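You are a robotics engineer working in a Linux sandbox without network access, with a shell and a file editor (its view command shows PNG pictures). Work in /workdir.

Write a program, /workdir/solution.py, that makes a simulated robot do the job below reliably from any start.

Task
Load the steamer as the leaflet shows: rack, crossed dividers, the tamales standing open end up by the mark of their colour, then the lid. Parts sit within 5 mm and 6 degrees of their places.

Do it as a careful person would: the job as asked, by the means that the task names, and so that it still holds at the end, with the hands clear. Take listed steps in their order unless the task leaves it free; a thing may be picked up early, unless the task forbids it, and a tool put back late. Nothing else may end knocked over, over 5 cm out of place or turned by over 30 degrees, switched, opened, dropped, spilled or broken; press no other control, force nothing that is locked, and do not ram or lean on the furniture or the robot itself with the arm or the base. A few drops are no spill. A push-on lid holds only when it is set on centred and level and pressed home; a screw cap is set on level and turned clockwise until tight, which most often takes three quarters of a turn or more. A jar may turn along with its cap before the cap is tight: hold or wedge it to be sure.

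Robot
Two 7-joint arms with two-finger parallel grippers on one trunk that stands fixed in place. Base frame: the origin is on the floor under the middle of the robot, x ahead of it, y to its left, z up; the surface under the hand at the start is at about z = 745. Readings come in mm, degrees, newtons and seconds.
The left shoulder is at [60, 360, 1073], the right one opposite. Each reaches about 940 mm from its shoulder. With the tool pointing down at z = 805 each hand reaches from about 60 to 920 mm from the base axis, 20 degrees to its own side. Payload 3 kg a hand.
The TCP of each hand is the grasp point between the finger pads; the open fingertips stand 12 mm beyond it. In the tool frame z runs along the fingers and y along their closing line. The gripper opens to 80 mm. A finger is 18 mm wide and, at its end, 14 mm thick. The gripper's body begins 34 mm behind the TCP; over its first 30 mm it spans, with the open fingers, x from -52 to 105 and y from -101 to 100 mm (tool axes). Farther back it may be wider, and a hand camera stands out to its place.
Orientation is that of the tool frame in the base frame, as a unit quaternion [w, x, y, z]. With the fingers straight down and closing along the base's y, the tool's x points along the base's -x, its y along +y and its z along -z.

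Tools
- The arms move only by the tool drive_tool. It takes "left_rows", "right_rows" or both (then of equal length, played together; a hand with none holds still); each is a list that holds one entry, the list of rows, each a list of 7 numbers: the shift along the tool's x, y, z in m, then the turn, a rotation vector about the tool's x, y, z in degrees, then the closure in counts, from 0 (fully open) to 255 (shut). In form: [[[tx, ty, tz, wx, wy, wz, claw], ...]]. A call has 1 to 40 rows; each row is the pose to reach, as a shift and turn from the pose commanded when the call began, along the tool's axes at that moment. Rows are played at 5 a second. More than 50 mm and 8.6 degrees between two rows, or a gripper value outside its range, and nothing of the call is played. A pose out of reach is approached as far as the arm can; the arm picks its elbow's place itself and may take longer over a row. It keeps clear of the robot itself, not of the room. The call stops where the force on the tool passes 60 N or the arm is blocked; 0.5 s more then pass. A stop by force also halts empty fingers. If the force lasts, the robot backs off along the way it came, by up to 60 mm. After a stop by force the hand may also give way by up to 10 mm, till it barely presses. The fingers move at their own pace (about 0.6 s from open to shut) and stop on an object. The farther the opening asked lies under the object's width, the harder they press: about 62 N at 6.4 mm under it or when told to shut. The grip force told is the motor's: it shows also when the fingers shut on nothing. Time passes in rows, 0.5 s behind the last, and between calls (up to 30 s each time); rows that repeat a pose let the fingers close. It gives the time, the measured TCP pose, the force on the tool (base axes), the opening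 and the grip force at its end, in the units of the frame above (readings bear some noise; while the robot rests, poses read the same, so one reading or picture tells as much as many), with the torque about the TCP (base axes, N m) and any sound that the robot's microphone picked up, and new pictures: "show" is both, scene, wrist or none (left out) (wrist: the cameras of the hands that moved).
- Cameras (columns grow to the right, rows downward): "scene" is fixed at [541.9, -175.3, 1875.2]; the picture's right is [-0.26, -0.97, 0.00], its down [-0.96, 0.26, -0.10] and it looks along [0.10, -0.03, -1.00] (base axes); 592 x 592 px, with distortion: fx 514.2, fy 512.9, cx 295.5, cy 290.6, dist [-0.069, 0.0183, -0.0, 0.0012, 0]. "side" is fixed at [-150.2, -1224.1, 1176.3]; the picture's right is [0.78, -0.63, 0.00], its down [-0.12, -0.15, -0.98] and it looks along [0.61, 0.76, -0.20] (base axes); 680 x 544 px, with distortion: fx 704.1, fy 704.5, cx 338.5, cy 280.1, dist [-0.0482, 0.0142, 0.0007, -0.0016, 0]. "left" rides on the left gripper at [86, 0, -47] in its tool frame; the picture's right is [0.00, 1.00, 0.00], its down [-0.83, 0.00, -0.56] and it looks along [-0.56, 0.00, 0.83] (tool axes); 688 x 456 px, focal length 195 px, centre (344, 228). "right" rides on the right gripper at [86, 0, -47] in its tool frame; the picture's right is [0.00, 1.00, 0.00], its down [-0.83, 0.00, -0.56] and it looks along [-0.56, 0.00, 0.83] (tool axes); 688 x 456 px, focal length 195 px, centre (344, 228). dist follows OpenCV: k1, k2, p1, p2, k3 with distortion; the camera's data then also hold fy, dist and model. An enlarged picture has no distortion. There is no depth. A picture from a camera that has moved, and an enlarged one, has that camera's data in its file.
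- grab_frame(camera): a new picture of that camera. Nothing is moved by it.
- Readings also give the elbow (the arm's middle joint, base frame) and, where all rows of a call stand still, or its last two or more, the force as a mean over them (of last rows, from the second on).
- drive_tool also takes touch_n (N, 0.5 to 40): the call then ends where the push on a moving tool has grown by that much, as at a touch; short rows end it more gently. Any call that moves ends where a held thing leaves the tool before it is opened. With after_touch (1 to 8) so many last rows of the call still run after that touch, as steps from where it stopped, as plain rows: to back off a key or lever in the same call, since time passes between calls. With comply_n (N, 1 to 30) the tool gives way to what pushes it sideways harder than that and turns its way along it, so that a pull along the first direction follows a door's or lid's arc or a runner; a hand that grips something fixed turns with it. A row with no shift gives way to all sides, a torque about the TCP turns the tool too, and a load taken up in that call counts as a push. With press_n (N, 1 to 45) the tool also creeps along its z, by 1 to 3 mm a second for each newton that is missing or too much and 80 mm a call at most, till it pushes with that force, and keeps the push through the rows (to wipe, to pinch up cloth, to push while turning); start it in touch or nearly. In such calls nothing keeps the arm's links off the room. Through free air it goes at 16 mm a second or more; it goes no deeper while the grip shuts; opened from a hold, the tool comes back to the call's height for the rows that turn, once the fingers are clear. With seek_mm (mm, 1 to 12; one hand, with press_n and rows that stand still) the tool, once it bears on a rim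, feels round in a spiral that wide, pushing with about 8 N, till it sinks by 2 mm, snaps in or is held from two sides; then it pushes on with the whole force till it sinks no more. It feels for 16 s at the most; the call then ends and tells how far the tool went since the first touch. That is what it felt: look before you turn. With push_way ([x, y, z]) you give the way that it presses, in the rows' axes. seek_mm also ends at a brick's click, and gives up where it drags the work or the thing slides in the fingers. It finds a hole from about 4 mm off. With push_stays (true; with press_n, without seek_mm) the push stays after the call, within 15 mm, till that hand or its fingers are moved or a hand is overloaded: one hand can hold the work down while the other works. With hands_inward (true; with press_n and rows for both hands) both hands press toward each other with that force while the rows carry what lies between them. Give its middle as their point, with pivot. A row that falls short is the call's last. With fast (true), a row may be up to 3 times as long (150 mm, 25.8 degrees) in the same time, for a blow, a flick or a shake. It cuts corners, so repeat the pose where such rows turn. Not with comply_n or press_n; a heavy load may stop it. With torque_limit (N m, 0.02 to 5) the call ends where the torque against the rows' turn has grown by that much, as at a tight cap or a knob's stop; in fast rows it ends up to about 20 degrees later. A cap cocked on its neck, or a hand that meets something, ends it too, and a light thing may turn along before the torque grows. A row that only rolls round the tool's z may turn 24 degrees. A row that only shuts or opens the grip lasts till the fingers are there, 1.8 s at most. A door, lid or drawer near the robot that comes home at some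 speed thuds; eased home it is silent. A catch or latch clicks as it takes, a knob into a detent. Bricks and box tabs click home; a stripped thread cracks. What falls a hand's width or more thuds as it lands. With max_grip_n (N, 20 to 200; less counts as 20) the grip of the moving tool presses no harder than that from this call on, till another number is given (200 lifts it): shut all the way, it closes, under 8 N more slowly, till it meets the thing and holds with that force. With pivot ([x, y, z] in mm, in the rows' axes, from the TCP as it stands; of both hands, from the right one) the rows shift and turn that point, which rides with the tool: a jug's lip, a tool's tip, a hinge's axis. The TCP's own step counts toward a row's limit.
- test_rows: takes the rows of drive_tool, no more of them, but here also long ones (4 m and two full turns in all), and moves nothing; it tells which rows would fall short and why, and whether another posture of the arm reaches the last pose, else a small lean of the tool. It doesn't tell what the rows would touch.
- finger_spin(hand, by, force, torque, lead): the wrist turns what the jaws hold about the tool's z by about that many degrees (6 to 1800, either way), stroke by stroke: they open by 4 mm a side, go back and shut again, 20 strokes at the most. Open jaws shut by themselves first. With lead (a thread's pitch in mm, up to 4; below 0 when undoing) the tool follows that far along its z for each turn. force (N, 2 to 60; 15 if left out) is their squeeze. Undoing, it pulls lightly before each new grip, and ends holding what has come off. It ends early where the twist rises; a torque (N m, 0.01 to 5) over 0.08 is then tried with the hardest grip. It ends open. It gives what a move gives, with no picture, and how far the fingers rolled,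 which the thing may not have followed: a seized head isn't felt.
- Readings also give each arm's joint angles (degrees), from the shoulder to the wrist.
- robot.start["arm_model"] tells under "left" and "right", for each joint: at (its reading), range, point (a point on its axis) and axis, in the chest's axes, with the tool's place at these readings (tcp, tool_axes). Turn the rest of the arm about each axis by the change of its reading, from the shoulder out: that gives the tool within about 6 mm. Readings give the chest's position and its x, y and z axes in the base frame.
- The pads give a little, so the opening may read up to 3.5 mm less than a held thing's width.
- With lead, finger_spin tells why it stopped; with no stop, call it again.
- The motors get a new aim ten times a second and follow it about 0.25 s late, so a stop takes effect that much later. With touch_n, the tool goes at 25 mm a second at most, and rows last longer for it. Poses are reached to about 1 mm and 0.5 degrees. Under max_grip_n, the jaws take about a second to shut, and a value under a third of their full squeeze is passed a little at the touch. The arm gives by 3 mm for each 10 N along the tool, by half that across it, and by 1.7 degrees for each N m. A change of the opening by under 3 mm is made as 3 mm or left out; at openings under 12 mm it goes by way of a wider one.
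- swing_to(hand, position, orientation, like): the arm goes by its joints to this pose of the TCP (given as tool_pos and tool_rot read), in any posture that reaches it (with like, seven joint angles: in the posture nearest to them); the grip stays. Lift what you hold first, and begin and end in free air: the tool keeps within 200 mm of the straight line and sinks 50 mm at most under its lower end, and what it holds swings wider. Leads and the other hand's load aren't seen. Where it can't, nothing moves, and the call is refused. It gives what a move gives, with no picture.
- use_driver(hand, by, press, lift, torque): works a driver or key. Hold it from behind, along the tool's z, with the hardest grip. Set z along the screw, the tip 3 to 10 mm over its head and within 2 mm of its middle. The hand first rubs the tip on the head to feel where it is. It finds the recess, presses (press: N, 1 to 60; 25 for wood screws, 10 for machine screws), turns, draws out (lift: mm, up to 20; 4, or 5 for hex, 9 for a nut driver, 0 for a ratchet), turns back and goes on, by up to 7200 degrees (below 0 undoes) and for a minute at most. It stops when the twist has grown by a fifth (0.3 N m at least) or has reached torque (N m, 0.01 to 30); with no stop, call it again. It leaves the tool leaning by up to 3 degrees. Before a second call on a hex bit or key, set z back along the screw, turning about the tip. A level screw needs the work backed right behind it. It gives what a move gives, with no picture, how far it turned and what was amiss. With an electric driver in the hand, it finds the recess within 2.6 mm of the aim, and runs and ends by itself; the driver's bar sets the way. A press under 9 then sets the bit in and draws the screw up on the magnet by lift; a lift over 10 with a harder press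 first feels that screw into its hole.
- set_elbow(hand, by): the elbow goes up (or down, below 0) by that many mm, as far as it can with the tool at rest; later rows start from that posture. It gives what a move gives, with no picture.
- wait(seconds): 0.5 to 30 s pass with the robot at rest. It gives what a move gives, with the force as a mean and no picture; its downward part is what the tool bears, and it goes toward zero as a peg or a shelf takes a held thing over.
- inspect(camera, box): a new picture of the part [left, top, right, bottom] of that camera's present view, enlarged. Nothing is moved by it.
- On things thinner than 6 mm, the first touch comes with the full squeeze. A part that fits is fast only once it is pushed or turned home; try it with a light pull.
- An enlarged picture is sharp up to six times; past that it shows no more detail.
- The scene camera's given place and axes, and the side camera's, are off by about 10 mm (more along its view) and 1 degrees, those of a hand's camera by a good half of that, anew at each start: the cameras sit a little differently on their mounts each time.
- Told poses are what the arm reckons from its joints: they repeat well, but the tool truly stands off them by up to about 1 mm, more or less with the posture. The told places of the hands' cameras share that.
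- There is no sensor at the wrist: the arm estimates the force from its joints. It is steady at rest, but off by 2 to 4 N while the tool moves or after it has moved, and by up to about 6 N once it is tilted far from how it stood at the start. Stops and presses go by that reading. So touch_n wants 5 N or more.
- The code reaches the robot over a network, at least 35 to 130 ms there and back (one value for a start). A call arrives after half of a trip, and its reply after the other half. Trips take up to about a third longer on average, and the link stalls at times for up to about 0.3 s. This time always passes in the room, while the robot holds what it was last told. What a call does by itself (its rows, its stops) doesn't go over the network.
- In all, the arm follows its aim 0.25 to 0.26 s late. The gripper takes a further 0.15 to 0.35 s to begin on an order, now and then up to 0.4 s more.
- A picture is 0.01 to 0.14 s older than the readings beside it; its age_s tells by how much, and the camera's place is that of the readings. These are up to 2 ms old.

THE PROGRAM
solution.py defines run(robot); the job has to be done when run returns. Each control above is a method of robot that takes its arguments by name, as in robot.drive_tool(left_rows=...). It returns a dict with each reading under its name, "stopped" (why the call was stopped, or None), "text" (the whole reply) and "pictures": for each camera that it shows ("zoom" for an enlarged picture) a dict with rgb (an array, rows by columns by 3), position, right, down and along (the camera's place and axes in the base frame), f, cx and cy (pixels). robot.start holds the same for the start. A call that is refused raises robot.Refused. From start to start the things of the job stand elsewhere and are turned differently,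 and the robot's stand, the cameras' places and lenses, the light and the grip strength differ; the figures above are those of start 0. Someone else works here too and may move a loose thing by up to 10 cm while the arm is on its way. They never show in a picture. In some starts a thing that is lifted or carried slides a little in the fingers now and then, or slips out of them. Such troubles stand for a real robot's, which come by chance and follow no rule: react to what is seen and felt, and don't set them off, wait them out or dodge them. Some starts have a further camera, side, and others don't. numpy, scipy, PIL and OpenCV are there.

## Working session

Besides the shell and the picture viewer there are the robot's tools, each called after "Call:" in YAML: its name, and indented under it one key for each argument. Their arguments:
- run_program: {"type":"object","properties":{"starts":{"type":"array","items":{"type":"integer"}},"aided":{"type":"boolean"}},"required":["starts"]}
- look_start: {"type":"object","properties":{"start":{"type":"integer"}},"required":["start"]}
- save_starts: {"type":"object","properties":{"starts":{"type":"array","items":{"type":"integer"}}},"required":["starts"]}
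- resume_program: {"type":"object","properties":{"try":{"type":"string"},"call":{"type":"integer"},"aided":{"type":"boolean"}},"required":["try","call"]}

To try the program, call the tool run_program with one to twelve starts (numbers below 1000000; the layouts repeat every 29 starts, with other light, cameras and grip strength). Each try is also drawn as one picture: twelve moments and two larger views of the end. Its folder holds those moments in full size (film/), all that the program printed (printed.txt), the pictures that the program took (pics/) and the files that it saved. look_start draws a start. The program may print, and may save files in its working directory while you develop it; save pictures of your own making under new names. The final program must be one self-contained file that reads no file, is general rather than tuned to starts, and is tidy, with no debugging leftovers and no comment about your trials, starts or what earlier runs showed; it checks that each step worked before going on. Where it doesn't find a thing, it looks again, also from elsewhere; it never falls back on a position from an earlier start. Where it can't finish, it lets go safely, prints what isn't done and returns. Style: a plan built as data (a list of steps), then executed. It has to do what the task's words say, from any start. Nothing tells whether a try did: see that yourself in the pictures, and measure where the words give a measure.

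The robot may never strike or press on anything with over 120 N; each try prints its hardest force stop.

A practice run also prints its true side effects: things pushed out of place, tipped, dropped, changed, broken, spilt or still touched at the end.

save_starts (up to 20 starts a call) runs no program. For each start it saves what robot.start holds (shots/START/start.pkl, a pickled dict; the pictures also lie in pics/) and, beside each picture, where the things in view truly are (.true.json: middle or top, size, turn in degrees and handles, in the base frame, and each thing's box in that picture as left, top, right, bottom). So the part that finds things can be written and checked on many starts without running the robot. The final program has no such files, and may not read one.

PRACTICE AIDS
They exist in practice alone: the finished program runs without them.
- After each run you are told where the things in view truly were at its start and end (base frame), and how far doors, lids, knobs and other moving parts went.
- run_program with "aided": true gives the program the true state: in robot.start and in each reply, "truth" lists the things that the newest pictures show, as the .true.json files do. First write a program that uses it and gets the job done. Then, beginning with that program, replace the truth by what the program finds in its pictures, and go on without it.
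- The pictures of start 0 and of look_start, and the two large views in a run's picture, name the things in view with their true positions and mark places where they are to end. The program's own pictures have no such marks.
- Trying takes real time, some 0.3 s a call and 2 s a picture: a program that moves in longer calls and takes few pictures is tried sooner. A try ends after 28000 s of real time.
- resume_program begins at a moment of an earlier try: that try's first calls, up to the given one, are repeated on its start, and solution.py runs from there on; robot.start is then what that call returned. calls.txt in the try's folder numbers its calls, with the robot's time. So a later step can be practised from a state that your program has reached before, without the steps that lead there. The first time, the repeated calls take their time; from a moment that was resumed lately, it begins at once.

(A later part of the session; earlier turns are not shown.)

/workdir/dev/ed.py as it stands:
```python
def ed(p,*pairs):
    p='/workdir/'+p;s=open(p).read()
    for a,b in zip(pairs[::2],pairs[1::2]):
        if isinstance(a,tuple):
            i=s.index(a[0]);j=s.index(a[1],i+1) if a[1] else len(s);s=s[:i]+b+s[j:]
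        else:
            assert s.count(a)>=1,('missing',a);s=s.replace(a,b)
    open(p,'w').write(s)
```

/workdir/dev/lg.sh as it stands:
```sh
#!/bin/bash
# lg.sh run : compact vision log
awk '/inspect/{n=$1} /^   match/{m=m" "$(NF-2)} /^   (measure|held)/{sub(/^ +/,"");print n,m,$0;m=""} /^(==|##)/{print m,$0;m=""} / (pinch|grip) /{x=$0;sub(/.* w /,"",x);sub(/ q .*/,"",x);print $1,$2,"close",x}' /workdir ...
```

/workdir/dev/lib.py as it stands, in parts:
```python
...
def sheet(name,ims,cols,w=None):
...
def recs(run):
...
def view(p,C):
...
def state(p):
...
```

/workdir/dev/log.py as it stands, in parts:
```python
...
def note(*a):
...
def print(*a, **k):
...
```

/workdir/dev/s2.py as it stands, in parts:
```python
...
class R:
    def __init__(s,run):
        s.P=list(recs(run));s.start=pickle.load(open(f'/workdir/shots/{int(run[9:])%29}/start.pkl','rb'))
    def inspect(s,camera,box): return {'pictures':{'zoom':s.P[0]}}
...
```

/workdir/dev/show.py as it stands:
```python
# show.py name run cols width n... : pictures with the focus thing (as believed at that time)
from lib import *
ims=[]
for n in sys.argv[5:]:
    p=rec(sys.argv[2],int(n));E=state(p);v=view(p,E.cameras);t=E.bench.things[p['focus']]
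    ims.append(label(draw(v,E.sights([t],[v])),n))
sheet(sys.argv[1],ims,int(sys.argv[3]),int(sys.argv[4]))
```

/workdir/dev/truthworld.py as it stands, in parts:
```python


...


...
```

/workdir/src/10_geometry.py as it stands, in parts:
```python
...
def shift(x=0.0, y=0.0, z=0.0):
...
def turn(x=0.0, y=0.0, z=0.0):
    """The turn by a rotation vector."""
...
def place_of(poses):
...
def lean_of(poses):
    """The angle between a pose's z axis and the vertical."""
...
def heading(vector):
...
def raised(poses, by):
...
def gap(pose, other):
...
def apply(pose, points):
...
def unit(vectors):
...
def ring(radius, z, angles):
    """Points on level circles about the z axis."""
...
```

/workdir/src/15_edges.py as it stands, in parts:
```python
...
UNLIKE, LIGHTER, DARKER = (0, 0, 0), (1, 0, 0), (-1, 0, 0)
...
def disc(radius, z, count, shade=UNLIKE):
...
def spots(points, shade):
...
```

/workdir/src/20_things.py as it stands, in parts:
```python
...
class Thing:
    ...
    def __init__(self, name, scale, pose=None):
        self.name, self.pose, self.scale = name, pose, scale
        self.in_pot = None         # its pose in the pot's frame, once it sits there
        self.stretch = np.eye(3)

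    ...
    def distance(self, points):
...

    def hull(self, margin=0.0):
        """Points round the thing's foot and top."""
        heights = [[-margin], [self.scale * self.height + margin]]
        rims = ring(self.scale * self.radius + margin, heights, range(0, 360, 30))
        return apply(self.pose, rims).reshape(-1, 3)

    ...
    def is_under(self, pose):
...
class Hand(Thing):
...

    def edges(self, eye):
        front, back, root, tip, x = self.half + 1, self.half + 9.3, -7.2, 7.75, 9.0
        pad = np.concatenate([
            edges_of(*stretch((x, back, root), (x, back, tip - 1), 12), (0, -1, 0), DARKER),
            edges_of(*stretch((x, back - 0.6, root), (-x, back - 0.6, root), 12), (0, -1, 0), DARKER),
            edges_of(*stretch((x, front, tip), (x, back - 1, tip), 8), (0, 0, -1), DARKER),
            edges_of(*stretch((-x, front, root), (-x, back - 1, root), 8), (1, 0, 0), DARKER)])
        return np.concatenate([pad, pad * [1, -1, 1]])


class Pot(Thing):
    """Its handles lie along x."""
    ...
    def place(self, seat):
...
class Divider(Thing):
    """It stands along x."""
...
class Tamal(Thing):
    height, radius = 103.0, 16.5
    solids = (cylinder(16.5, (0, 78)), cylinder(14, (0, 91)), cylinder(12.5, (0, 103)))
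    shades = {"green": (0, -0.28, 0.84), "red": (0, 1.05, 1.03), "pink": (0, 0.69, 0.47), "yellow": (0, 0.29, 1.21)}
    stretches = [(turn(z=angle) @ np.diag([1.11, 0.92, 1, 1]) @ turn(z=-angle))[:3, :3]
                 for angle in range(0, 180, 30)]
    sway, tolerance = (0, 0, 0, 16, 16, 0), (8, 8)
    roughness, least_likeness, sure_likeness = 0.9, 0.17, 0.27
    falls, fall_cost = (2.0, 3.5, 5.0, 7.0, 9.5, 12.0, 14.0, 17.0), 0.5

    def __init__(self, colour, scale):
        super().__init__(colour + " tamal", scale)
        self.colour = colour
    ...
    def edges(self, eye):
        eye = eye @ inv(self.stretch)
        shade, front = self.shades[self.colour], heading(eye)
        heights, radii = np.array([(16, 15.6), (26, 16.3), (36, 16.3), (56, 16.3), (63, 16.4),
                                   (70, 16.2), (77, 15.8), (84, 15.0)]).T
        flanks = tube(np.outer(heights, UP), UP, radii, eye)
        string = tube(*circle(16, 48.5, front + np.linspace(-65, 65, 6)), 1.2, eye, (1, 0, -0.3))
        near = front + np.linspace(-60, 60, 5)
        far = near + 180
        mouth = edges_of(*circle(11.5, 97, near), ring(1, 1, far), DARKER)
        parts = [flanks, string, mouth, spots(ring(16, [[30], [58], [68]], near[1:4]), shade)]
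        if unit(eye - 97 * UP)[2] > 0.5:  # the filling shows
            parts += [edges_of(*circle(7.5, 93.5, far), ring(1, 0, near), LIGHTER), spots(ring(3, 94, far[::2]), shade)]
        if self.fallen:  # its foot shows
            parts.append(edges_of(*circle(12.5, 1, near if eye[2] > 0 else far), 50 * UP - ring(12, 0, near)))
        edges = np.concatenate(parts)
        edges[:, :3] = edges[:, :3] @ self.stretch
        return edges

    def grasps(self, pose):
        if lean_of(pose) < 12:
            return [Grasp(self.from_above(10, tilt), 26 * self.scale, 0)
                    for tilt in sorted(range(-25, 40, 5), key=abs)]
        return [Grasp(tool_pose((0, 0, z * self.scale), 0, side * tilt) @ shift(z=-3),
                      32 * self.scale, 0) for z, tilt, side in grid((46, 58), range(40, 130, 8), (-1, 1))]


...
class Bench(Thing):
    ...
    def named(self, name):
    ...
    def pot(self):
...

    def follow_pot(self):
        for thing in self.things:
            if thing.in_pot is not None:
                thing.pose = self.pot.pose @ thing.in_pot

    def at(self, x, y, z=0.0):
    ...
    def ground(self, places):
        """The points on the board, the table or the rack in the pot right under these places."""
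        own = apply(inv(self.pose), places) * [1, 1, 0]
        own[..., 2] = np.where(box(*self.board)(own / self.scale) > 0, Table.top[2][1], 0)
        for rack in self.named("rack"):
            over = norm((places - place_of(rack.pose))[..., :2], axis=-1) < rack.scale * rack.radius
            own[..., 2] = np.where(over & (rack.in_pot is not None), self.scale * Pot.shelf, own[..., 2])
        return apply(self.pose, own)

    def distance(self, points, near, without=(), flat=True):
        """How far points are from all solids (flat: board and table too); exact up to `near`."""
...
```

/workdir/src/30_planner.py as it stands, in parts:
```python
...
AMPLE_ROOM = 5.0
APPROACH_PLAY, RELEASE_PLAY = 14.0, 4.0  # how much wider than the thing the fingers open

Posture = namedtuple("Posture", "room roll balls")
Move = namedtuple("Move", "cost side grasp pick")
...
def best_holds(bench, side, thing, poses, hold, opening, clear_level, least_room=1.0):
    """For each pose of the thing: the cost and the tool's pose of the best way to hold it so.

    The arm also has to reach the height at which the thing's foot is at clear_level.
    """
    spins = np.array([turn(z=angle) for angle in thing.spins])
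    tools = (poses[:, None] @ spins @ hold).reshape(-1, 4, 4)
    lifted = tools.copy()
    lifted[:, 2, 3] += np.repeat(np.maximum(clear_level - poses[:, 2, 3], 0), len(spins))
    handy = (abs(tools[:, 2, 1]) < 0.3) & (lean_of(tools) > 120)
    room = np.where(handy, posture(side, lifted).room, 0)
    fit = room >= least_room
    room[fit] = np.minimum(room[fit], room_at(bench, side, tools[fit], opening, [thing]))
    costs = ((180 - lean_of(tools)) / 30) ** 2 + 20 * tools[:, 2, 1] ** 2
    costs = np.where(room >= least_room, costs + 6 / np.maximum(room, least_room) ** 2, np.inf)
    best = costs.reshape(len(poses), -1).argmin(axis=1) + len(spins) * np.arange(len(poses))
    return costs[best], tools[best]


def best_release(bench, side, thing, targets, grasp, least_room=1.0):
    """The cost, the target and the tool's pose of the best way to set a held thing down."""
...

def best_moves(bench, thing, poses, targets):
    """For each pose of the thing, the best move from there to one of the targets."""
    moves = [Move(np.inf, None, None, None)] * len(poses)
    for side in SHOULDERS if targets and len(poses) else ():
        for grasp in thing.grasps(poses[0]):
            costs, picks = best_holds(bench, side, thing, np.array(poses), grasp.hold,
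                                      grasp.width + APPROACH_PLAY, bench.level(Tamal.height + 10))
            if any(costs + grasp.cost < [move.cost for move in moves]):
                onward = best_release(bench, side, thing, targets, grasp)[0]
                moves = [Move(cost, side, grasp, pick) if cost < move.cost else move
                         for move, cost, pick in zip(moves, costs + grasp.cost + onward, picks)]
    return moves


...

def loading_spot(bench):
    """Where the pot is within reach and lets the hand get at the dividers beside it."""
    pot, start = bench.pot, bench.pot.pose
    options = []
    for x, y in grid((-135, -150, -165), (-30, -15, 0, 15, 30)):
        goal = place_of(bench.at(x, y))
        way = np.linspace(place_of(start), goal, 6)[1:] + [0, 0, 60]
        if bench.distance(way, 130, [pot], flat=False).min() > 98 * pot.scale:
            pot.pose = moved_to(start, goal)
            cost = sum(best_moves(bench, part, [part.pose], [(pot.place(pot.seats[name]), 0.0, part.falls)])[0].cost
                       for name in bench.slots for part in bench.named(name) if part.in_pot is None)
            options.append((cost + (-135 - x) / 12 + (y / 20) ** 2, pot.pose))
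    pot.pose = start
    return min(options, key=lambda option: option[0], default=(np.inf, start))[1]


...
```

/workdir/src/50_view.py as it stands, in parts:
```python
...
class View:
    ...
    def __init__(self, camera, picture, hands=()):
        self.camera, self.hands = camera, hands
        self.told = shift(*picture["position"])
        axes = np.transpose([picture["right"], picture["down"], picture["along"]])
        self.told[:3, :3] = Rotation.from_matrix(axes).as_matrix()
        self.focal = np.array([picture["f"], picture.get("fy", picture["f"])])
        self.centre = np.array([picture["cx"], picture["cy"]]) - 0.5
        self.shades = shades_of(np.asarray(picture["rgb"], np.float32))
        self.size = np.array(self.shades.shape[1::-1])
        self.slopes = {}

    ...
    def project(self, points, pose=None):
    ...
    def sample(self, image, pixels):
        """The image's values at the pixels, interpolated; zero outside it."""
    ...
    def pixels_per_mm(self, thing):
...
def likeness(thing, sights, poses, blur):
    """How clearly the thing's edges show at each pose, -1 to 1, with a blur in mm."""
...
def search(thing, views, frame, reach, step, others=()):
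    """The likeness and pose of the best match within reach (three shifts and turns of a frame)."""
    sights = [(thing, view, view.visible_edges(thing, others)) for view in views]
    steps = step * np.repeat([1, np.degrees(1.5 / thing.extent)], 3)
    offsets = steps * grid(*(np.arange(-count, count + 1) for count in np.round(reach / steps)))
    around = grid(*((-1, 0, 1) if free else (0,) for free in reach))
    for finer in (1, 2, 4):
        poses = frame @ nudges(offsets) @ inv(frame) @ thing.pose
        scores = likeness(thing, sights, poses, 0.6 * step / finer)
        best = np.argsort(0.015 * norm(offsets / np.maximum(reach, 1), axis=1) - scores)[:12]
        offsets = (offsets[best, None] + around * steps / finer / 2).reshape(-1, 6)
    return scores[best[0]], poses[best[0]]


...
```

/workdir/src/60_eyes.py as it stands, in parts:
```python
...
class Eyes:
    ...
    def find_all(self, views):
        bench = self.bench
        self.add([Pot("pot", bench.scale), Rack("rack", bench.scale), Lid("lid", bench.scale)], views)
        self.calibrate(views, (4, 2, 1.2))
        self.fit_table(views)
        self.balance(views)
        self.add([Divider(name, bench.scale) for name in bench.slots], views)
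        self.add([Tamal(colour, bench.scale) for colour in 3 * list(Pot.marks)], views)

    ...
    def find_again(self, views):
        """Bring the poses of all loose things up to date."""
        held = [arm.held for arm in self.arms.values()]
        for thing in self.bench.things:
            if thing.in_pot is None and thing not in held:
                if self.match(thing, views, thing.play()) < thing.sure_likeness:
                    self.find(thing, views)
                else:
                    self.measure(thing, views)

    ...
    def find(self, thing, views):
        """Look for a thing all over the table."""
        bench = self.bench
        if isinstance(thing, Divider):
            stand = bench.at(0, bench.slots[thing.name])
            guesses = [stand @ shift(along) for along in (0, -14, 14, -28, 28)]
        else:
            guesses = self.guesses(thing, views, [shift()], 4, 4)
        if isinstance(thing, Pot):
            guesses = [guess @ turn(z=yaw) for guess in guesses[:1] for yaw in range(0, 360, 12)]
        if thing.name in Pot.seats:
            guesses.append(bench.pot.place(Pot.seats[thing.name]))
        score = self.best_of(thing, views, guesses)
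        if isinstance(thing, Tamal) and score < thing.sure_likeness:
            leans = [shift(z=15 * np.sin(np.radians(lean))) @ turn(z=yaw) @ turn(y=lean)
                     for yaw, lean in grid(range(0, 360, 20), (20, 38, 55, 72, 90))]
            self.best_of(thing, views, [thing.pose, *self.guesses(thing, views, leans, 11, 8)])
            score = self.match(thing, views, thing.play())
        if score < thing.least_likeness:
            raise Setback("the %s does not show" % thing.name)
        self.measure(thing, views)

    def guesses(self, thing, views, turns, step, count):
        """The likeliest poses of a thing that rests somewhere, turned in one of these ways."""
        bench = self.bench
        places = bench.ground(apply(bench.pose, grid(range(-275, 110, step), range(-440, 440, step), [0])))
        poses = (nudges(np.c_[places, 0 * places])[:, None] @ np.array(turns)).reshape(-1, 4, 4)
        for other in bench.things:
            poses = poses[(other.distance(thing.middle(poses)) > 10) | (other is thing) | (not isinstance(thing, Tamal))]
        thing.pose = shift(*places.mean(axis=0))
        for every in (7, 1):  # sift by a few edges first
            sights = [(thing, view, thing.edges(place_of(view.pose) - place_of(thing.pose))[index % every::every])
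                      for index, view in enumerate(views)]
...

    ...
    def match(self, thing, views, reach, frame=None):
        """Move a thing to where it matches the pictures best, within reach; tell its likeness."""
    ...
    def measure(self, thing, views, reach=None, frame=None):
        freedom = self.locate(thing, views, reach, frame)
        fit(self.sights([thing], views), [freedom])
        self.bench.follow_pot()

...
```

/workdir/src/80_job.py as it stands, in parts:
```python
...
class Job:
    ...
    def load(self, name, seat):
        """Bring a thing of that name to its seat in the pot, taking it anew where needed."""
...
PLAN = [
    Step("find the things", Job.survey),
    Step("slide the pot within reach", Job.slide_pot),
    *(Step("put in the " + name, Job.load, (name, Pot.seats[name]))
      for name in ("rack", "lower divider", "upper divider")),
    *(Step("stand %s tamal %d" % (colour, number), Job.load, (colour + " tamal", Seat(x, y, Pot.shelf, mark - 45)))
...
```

View /workdir/v/c2.png

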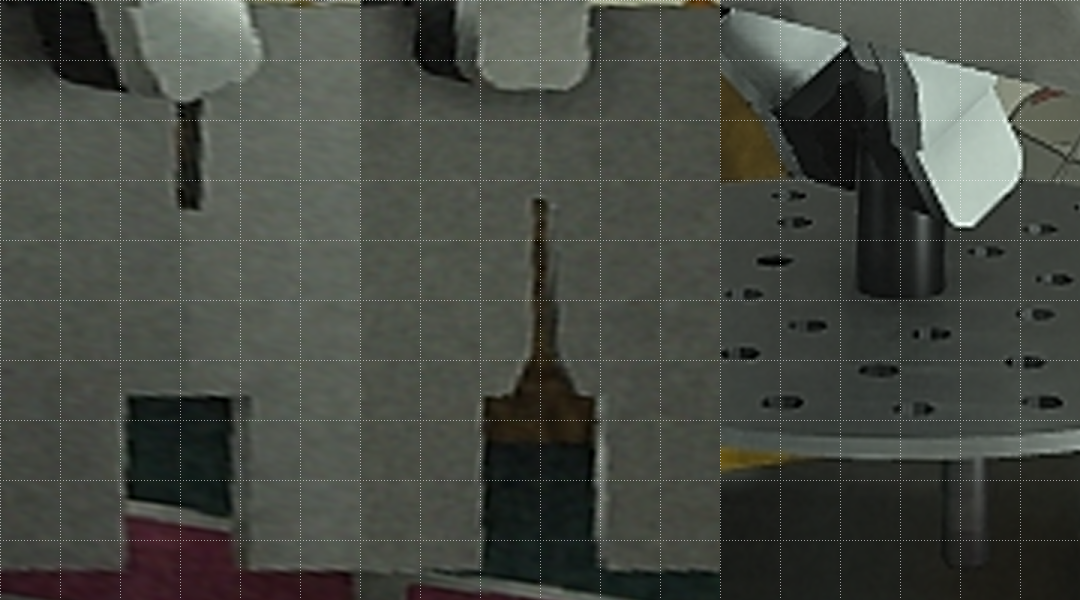

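```bash
cd /workdir; dev/lg.sh 049_start30 | awk '/approach pink left 14/{f=1} /approach yellow/{f=0} /approach lid/{f=1} f' | cut -c1-170 | awk '/close/{printf "%s/%s ", $4,$5;next} 1'; grep -E '^(8[01][0-9]) ' runs/049_start30/log.txt | grep -v inspect | tail -9 | cut -c1-170
```

```text
 == approach pink left 14
496 0.29 m pink [0.2 -1.3 1.6] 51.5/53
498 0.31 m pink [0.7 -1.7 1.7] 51.2/53
500 0.31 m pink [1.2 -1.5 1.6] 52.2/53
35.0/0.1 32.3/0.9 39.3/0.0 34.3/0.0 31.6/1.9 38.8/0.0 33.7/0.0 31.5/2.9 37.4/0.0 33.3/0.0 31.3/2.6 37.2/0.0 32.3/0.1 30.8/6.1 524 0.32 held [-5.6 -0. 0.4] pink [-3.5 -1. 2.3] 91.3/94
527 0.32 held [-5.9 -0.2 0.5] pink [-3.8 -1. 2.1] 91.1/93
535 0.27 m pink [-3. -0.1 -6.3] 99.1/90
 ## stand pink 3: no grasp brings the pink tamal to its place
560 0.60 0.60 m pot [-0.6 -0.3 -0.5] 0.3/0 yaw -0.2
560 0.57 0.57 m lid ?
560 0.35 0.35 m yellow [0.2 -0.3 1.2] 0.1/0
560 0.41 0.41 m yellow [-0.7 0.2 0.5] 0.1/0
560 0.41 0.42 m pink [-0.4 -0.5 1.7] 90.5/90
560 0.42 0.42 m yellow [0. 0.6 1.5] 0.1/0
 == approach pink left 51
566 0.39 m pink [-1. -0. 2.2] 89.5/90
568 0.41 m pink [-1.2 -0.1 2.8] 89.2/90
570 0.42 m pink [-2.2 -0.1 3.2] 89.6/90
34.7/0.1 31.8/0.7 38.8/0.1 33.8/0.0 31.5/2.9 37.4/0.0 33.3/0.1 31.1/2.5 37.1/0.1 33.2/0.0 30.9/3.1 590 0.30 held [-4.5 -0.1 0.1] pink [-0.8 1.5 1.1] 1.9/1
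594 0.31 held [-4.6 -0.2 0.5] pink [-0.4 1.5 0.8] 0.4/1
603 0.25 m pink [-0.8 1.5 0.9] 1.4/0
 == approach pink right 26
612 0.24 m pink [-0.9 0.5 1.] 1.4/0
614 0.26 m pink [-1.1 0.2 1.] 1.4/0
616 0.26 m pink [-1.2 0. 1.] 1.3/0
28.1/0.0 25.0/0.1 32.0/0.0 27.0/0.0 24.3/1.2 638 0.31 0.45 held [18.2 -0.1 48.7] pink [-1.3 -0.8 0.9] 1.0/0 inpot [-27.3 24.3 223.6] pot [-1.4 -0.5 -0.5] 0.3/0 yaw -0.2
641 0.31 0.46 held [17.9 0.1 48.6] pink [-1.3 -0.1 0.3] 0.2/1 inpot [-24.9 26. 210.2] pot [-1. -0.3 -0.7] 0.3/0 yaw -0.2
649 0.20 m pink [-1.4 1.7 -0.8] 0.2/0 inpot [-26.5 25.1 81.1]
 == approach lid right 4
789 0.65 m lid ?
791 0.59 m lid ?
793 0.61 m lid ?
30.8/38.6 804 0.46 0.46 held [-0.8 -0.2 20.5] lid ? pot [-1.8 1.7 0.1] 0.3/0 yaw -0.2
810 0.45 0.51 held [-0.6 0.2 20.7] lid ? pot [-1.9 1.8 -0.1] 0.3/0 yaw -0.3
818 0.45 m lid ?
 ## The steamer is loaded.
806 1193.5 r settle set_down [ 720.6 -188.   957.2] F [-1.5  0.3 -4.2] w 30.8 39.1 q [  -3   30   21   96  -16   54 -131]
807 1194.4 r settle set_down [ 720.6 -188.   957.2] F [-1.4  0.3 -4.2] w 30.8 38.3 q [  -3   30   21   96  -16   54 -131]
808 1195.3 r settle set_down [ 721.3 -189.   957.6] F [-1.1  0.6 -4.1] w 30.8 38.6 q [  -4   30   22   96  -16   54 -132]
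811 1196.6 r settle set_down [ 720.9 -187.8  956.9] F [-0.5  0.1 -3.8] w 30.8 39.5 q [  -3   30   22   96  -16   54 -132]
812 1198.1 r lower set_down [ 720.8 -188.2  941.9] F [-1.2 -1.  -1.9] w 30.8 39.2 q [  -3   31   21   97  -16   52 -131]
813 1199.5 r release set_down [ 720.9 -188.2  940.7] F [-1.6 -0.5 -1.5] w 34.9 0.0 q [  -3   31   21   97  -16   52 -131]
814 1201.0 r look_in _li set_down [ 720.9 -188.8  975.6] F [-0.7 -0.1 -1.2] w 34.9 0.2 q [  -4   29   22   96  -15   55 -132]
816 1202.5 r look_in _li set_down [ 720.6 -188.7 1010.3] F [-0.5 -1.  -2.9] w 34.9 0.1 q [  -4   26   23   94  -14   59 -133]
819 1204.4 r release withdraw [ 720.6 -188.6 1010.8] F [-0.4 -1.  -2.8] w 38.8 0.2 q [  -4   26   23   94  -14   59 -133]
```

```bash
cd /workdir/dev; python3 show.py c3 049_start30 3 440 181 183 184 271 273 274 782 784 785
```

```text
(no output)
```

View /workdir/v/c3.png

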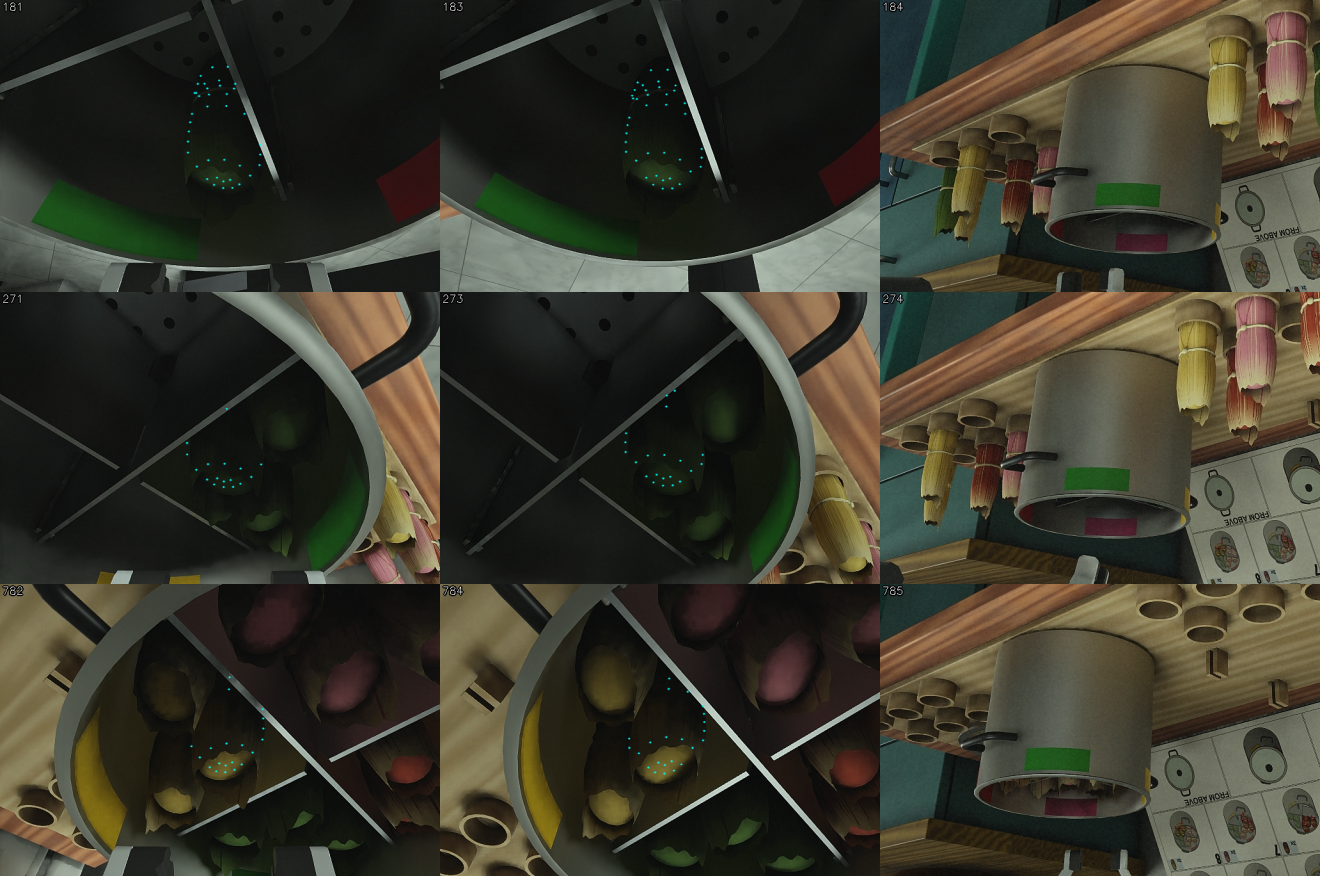

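```bash
cd /workdir/dev; export OMP_NUM_THREADS=1; python3 - <<'EOF'
from lib import *
P=[p for p in recs('049_start30') if 536<p['n']<=560]
E=state(P[-1]);V=[view(p,E.cameras) for p in P];b=E.bench;print([(p['n'],p['cam']) for p in P])
ims=[]
for v in V:
    c=v.project(apply(b.pot.pose,[0,0,140.]));r=110*v.pixels_per_mm(b.pot)
    M=np.array([[150/r,0,150-c[0]*150/r],[0,150/r,150-c[1]*150/r]]);ims.append(cv2.warpAffine(v.rgb,M,(300,300),flags=cv2.INTER_CUBIC))
sheet('c4',ims,4)
for st in PLAN[5:17]:
    t=Tamal(st.details[0].split()[0],b.scale);pose=b.pot.place(st.details[1]);keep=b.things;b.things=[o for o in keep if gap(o.pose,pose)>10]
    o=[]
    for vs in (V,V[-2:]):
        t.pose=pose;o.append(E.match(t,vs,t.sway))
    b.things=keep;print(st.words,np.array(o))
EOF
```

```text
[(544, 'right'), (546, 'right'), (548, 'right'), (552, 'left'), (554, 'left'), (556, 'left'), (559, 'scene'), (560, 'scene')]
stand green tamal 1 [0.25 0.34]
stand green tamal 2 [0.21 0.28]
stand green tamal 3 [0.14 0.21]
stand red tamal 1 [0.15 0.17]
stand red tamal 2 [0.24 0.33]
stand red tamal 3 [0.11 0.18]
stand pink tamal 1 [0.24 0.35]
stand pink tamal 2 [0.18 0.22]
stand pink tamal 3 [0.09 0.16]
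stand yellow tamal 1 [0.06 0.21]
stand yellow tamal 2 [-0.02  0.03]
stand yellow tamal 3 [0.1  0.16]
```

View /workdir/v/c4.png

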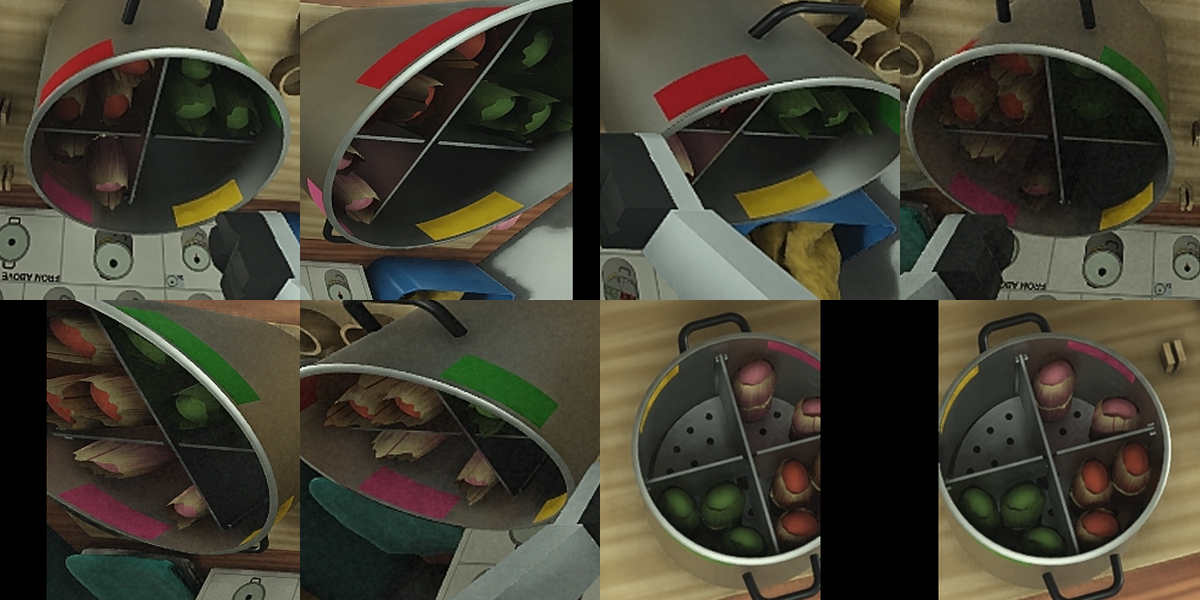

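```bash
cd /workdir/dev; export OMP_NUM_THREADS=1; python3 - <<'EOF'
from lib import *
import json
o=[]
for d in sorted(glob.glob('/workdir/shots/*')):
    try: s=pickle.load(open(d+'/start.pkl','rb'));T=json.load(open(glob.glob(d+'/pics/*scene.true.json')[0]))
    except Exception as e: continue
    T=T if isinstance(T,list) else T.get('things',T)
    c=[t for t in T if 'pot' in t['name']]
    if c:
        e=np.array(s['pictures']['scene']['position'])-c[0]['centre']-[-40,0,50];o.append((round(np.degrees(np.arctan2(norm(e[:2]),e[2]))),round(norm(e))))
print(sorted(o))
class Filling(Thing):
    height,radius,roughness=103.,12.,1.8
    def edges(s,eye): return np.concatenate([disc(R,Z,16,LIGHTER),spots(ring(3,Z,range(0,360,60)),Tamal.shades[s.name])])
P=[p for p in recs('049_start30') if 558<p['n']<=560]
E=state(P[-1]);V=[view(p,E.cameras) for p in P][-1:];b=E.bench
for R,Z,ro in ((8,94,1.8),(10,94,1.8),(10,94,2.5),(12,94,2.5),(10,97,2.5),(10,90,2.5)):
  o=[];Filling.roughness=ro
  for st in PLAN[5:17]:
    t=Filling(st.details[0].split()[0],b.scale,b.pot.place(st.details[1]))
    s,p=search(t,V,t.pose,(9,9,0,0,0,0),2,[b.pot]);o.append('%.2f/%.0f'%(s,gap(p,t.pose)))
    if R==8: print(st.words,V[0].sample(cv2.GaussianBlur(V[0].shades,(0,0),2),V[0].project(apply(p,[[0,0,94.]])))-V[0].camera.cast)
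  print(R,Z,ro,*o)
EOF
```

```text
[(4, 972), (5, 978), (5, 1008), (7, 943), (8, 986), (8, 1308), (10, 990), (11, 949), (12, 1001), (12, 1326), (13, 988), (13, 1021), (14, 957), (14, 959), (14, 969), (14, 981), (14, 981), (14, 986), (15, 962), (15, 991), (15, 1008), (16, 960), (16, 973), (17, 1009), (17, 1013), (20, 950), (20, 1358), (22, 1017), (24, 1341)]
stand green tamal 1 [[-0.59 -0.4   0.74]]
stand green tamal 2 [[-0.57 -0.43  0.76]]
stand green tamal 3 [[-0.49 -0.43  0.8 ]]
stand red tamal 1 [[-0.6   1.22  0.93]]
stand red tamal 2 [[-0.5   1.28  0.94]]
stand red tamal 3 [[-0.51  1.24  1.  ]]
stand pink tamal 1 [[-0.09  0.82  0.39]]
stand pink tamal 2 [[-0.49  0.84  0.41]]
stand pink tamal 3 [[-0.61  0.56  0.4 ]]
stand yellow tamal 1 [[-0.86  0.04  0.05]]
stand yellow tamal 2 [[-0.79  0.    0.02]]
stand yellow tamal 3 [[-0.43 -0.01 -0.01]]
8 94 1.8 0.36/1 0.40/2 0.41/2 0.26/9 0.32/7 0.29/7 0.38/6 0.32/6 0.17/13 0.11/6 -0.01/3 0.13/9
10 94 1.8 0.28/2 0.36/1 0.37/1 0.32/8 0.33/6 0.35/7 0.43/6 0.37/5 0.14/11 0.08/10 -0.01/5 0.10/9
10 94 2.5 0.28/3 0.34/0 0.38/2 0.34/8 0.31/5 0.38/6 0.47/6 0.39/5 0.15/12 0.08/10 -0.02/10 0.15/10
12 94 2.5 0.17/4 0.24/4 0.39/7 0.37/7 0.24/4 0.39/6 0.48/6 0.41/6 0.15/12 0.12/10 0.01/13 0.23/10
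10 97 2.5 0.28/1 0.34/0 0.38/3 0.35/8 0.31/5 0.38/7 0.47/7 0.39/6 0.16/12 0.08/10 -0.05/6 0.18/10
10 90 2.5 0.28/3 0.34/1 0.39/1 0.34/7 0.31/4 0.38/6 0.47/5 0.39/4 0.13/12 0.08/10 -0.00/10 0.11/12
```

```bash
cd /workdir; dev/lg.sh 031_start36 | grep -v close | awk '/approach green/{n++} n>=2' | head -40 | cut -c1-150
```

```text
 == approach green right 5
172 0.43 m green [-1. 1.3 0.7] 0.0/0
174 0.44 m green [-1. 1.3 0.8] 0.0/0
176 0.44 m green [-0.9 1.2 0.9] 0.0/0
185 0.49 0.57 held [-4.9 0.1 56.3] green [-1.3 0.6 1.9] 0.2/0 inpot [22.1 -64.5 237.2] pot [-0.9 0.6 0.5] 0.2/0 yaw 0.0
192 0.46 0.56 held [-4.5 0.1 56.1] green [-1. 0.6 1.9] 0.3/0 inpot [21.2 -64.6 222.4] pot [-0.9 0.7 0.3] 0.2/0 yaw 0.0
201 0.30 m green [-1.3 1.5 -0.3] 1.6/0 inpot [21.4 -63.6 86.2]
 == approach green left 25
207 0.35 m green [-1. -0.4 0.8] 0.0/0
209 0.36 m green [-0.7 -0.4 0.8] 0.0/0
211 0.35 m green [-0.6 -0.5 0.8] 0.0/0
219 0.44 0.60 held [-22.4 -0.2 52.1] green [-1.6 -0.4 1.2] 0.5/0 inpot [27.1 -26.9 236.6] pot [-1.4 -0.3 0.3] 0.2/0 yaw -0.0
224 0.44 0.60 held [-22.6 -0.4 51.9] green [-2.3 -0.4 1.6] 0.3/0 inpot [27.3 -28. 223.] pot [-1.2 -0.2 0.3] 0.2/0 yaw -0.0
232 0.20 m green [2.3 6.9 -1.] 9.3/0 inpot [32.2 -19.4 85.4]
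 == approach green right 6
238 0.25 m green [2.4 6. -0.9] 8.3/0 inpot [32.3 -20.3 85.5]
 ## stand green 3: the green tamal has moved
257 0.64 0.64 m pot [-0.7 0.4 0.1] 0.1/0 yaw -0.0
257 0.60 0.60 m lid ?
257 0.36 0.36 m red [-0.6 0.2 0.9] 0.0/0
257 0.41 0.41 m pink [-1.4 0.3 0.9] 0.1/0
257 0.49 0.48 m yellow [-1.3 -1. 0.6] 0.1/0
257 0.35 0.35 m red [-1.6 0.3 0.9] 0.0/0
257 0.37 0.37 m pink [-1.3 1.3 0.9] 0.1/0
257 0.43 0.43 m yellow [-0.3 -0.4 0.9] 0.1/0
257 0.23 0.19 0.42 0.49 0.23 m green [38.9 -323.5 -41.6] 0.0/0
257 0.35 0.35 m red [-0.7 0.7 0.8] 0.0/0
257 0.37 0.37 m pink [-0.6 0.8 0.9] 0.1/0
257 0.35 0.35 m yellow [-1.3 0.1 0.8] 0.1/0
 == approach green right 15
261 0.33 m green [39.2 -323.4 -41.6] 0.0/0
263 0.37 m green [39.8 -323.5 -41.6] 0.0/0
265 0.40 m green [40.7 -322.7 -41.6] 0.0/0
278 0.18 0.56 held [14.3 -0.2 55.7] green [-1.5 -1.4 151.4] 1.3/0 inpot [27.7 -27.8 238.1] pot [-1.1 -0.3 0.1] 0.1/0 yaw 0.1
284 0.19 0.54 held [14.5 -0.3 55.5] green [-2.4 -1.2 137.1] 0.7/0 inpot [27. -27.5 223.9] pot [-1.1 -0.4 0.] 0.1/0 yaw 0.1
 ## ! 286 right lower set_down [-0.4 0.7 -2.2] ['stopped in row 12 (right hand): the force on the t']
 ## stand green 3: the green tamal does not go down
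298 0.65 0.65 m pot [-0.6 0.8 0.2] 0.2/0 yaw 0.1
298 0.61 0.61 m lid ?
298 0.38 0.38 m red [-0.5 0.2 1.] 0.1/0
```

```bash
cd /workdir && cp -r src /tmp/src_049 && cat > /tmp/e.py <<'EOF'
import sys; sys.path.insert(0,'dev')
from ed import ed
ed('src/20_things.py',
 '''        self.in_pot = None         # its pose in the pot's frame, once it sits there
''', '''        self.in_pot = None         # its pose in the pot's frame, while it is there
        self.seated = False        # whether it has been seen in its place
''',
 '''    def hull(self, margin=0.0):
        """Points round the thing's foot and top."""''', '''    def lowest(self, poses):
        """The height of its lowest point."""
        return poses[..., 2, 3] - self.scale * self.radius * np.sin(np.radians(lean_of(poses)))

    def clashes(self, poses, others):
        """At which of the poses it would be where a thing that looks like it already is."""
        return np.zeros(len(poses), bool)

    def hull(self, margin=0.0):
        """Points round the thing's foot and top."""''',
 ('    stretches = [(turn(z=angle)', '    def edges(self, eye):\n        eye = eye @'),
 '''    fillings = {"green": (0, -0.42, 0.77), "red": (0, 1.25, 0.95), "pink": (0, 0.83, 0.4), "yellow": (0, 0.33, 1.3)}
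    stretches = [(turn(z=angle) @ np.diag([1.11, 0.92, 1, 1]) @ turn(z=-angle))[:3, :3]
                 for angle in range(0, 180, 30)]
    sway, tolerance = (8, 8, 8, 3, 3, 0), (8, 8)
    roughness, least_likeness, sure_likeness = 0.9, 0.17, 0.27
    falls, fall_cost = (2.0, 3.5, 5.0, 7.0, 9.5, 12.0, 14.0, 17.0, 21.0), 0.5

    def __init__(self, colour, scale):
        super().__init__(colour + " tamal", scale)
        self.colour = colour

    @property
    def fallen(self):
        return self.in_pot is None and lean_of(self.pose) > 12

    @property
    def frame(self):
        return super().frame if self.in_pot is None else self.pose

    def play(self):
        if self.in_pot is not None:
            return 0, 0, 0, 20, 20, 0
        return super().play() if lean_of(self.pose) < 4 else (6, 6, 6, 14, 14, 0)

    def clashes(self, poses, others):
        necks = place_of(poses) + poses[:, :3, 2] * 80 * self.scale
        free = [other.distance(necks) for other in others if isinstance(other, Tamal) and other is not self]
        return np.min(free, axis=0, initial=np.inf) < np.full(len(poses), 4)

''',
 '''        heights, radii = np.array([(16''', '''        if self.in_pot is not None:  # only its filling shows
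            filling = np.concatenate([disc(9.5, 94, 16, LIGHTER),
                                      spots(ring(4, 94, range(0, 360, 30)), self.fillings[self.colour])])
            filling[:, :3] = filling[:, :3] @ self.stretch
            return filling if unit(eye)[2] > 0.85 else filling[:0]
        heights, radii = np.array([(16''',
 '        if lean_of(pose) < 12:\n', '        if self.in_pot is not None or lean_of(pose) < 12:\n',
 ('    def follow_pot', '    def at('), '''    def note(self, thing):
        """Take in a thing's new pose: what is in the pot goes with the pot."""
        if thing.in_pot is not None:
            thing.in_pot = inv(self.pot.pose) @ thing.pose
        for other in self.things:
            if other.in_pot is not None:
                other.pose = self.pot.pose @ other.in_pot

    def let_fall(self, thing):
        """Expect a thing that has left the fingers right under where it was."""
        pot, level = self.pot, self.ground(place_of(thing.pose))[2]
        if pot.is_under(thing.pose):
            level = self.level(Pot.seats[thing.name].z if thing.name in Pot.seats else Pot.shelf)
        thing.pose = raised(thing.pose, level - thing.lowest(thing.pose))
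        thing.in_pot = inv(pot.pose) @ thing.pose if pot.is_under(thing.pose) else None

''',
 '"""The points on the board, the table or the rack in the pot right under these places."""', '"""The points on the board or the table right under these places."""',
 ('        for rack in self.named("rack"):', '        return apply(self.pose, own)'), '')
ed('src/30_planner.py',
 "the height at which the thing's foot is at clear_level", "the height at which all of the thing is over clear_level",
 'clear_level - poses[:, 2, 3]', 'clear_level - thing.lowest(poses)',
 'def best_moves(bench, thing, poses, targets):\n    """For each pose of the thing, the best move from there to one of the targets."""',
 'def best_moves(bench, thing, poses, *stops):\n    """For each pose of the thing, the best move from there to one of the targets of each stop."""',
 'if targets and len(poses) else', 'if all(stops) and len(poses) else',
 'onward = best_release(bench, side, thing, targets, grasp)[0]', 'onward = sum(best_release(bench, side, thing, targets, grasp)[0] for targets in stops)',
 'def loading_spot(', '''def prodding_targets(bench):
    """Targets in which a divider's corner stands in the pot, just outside the rack's post."""
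    rack, = bench.named("rack")
    outward = heading(place_of(rack.pose) - place_of(bench.pot.pose))
    beside = shift(*place_of(rack.pose)) @ turn(z=outward - 90) @ shift(0, 8.2 * rack.scale + PROD_PLAY, 33 * rack.scale)
    return [(beside @ turn(z=flip) @ shift(aside) @ turn(y=-slant) @ shift(Divider.radius * rack.scale), 0.0, (0.0,))
            for flip in (0, 180) for slant, aside in ((62, 11), (70, 23), (80, 36))]


def loading_spot(''',
 '# how much wider than the thing the fingers open\n', '# how much wider than the thing the fingers open\nPROD_PLAY = 5.0  # how far from the rack\'s post a divider is lowered to prod it\n')
ed('src/50_view.py',
 'scores = likeness(thing, sights, poses, 0.6 * step / finer)', 'scores = likeness(thing, sights, poses, 0.6 * step / finer) - thing.clashes(poses, others)')
ed('src/60_eyes.py',
 'if thing.in_pot is None and thing not in held:', 'if not thing.seated and thing not in held:',
 '''        bench = self.bench
        if isinstance(thing, Divider):''', '''        bench, thing.in_pot = self.bench, None
        if isinstance(thing, Divider):''',
 ('        if thing.name in Pot.seats:', '        score = self.best_of'), '',
 ('        for other in bench.things:\n            poses = poses[', '        thing.pose = shift(*places'), '        poses = poses[~thing.clashes(poses, bench.things)]\n',
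 '''[freedom])
        self.bench.follow_pot()''', '''[freedom])
        self.bench.note(thing)''',
 'self.bench.follow_pot()', 'self.bench.note(thing)')
EOF
python3 /tmp/e.py; grep -n 'in_pot' src/*.py | cut -c1-150
```

```text
src/20_things.py:33:        self.in_pot = None         # its pose in the pot's frame, while it is there
src/20_things.py:211:        return self.in_pot is None and lean_of(self.pose) > 12
src/20_things.py:215:        return super().frame if self.in_pot is None else self.pose
src/20_things.py:218:        if self.in_pot is not None:
src/20_things.py:230:        if self.in_pot is not None:  # only its filling shows
src/20_things.py:252:        if self.in_pot is not None or lean_of(pose) < 12:
src/20_things.py:306:        if thing.in_pot is not None:
src/20_things.py:307:            thing.in_pot = inv(self.pot.pose) @ thing.pose
src/20_things.py:309:            if other.in_pot is not None:
src/20_things.py:310:                other.pose = self.pot.pose @ other.in_pot
src/20_things.py:318:        thing.in_pot = inv(pot.pose) @ thing.pose if pot.is_under(thing.pose) else None
src/30_planner.py:189:                       for name in bench.slots for part in bench.named(name) if part.in_pot is None)
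src/60_eyes.py:121:        bench, thing.in_pot = self.bench, None
src/80_job.py:124:        arm.held, arm.origin, thing.in_pot = thing, thing.pose, None
src/80_job.py:171:                thing.in_pot = inv(pot.pose) @ thing.pose
src/80_job.py:185:                loose = [thing for thing in bench.named(name) if thing.in_pot is None]
```

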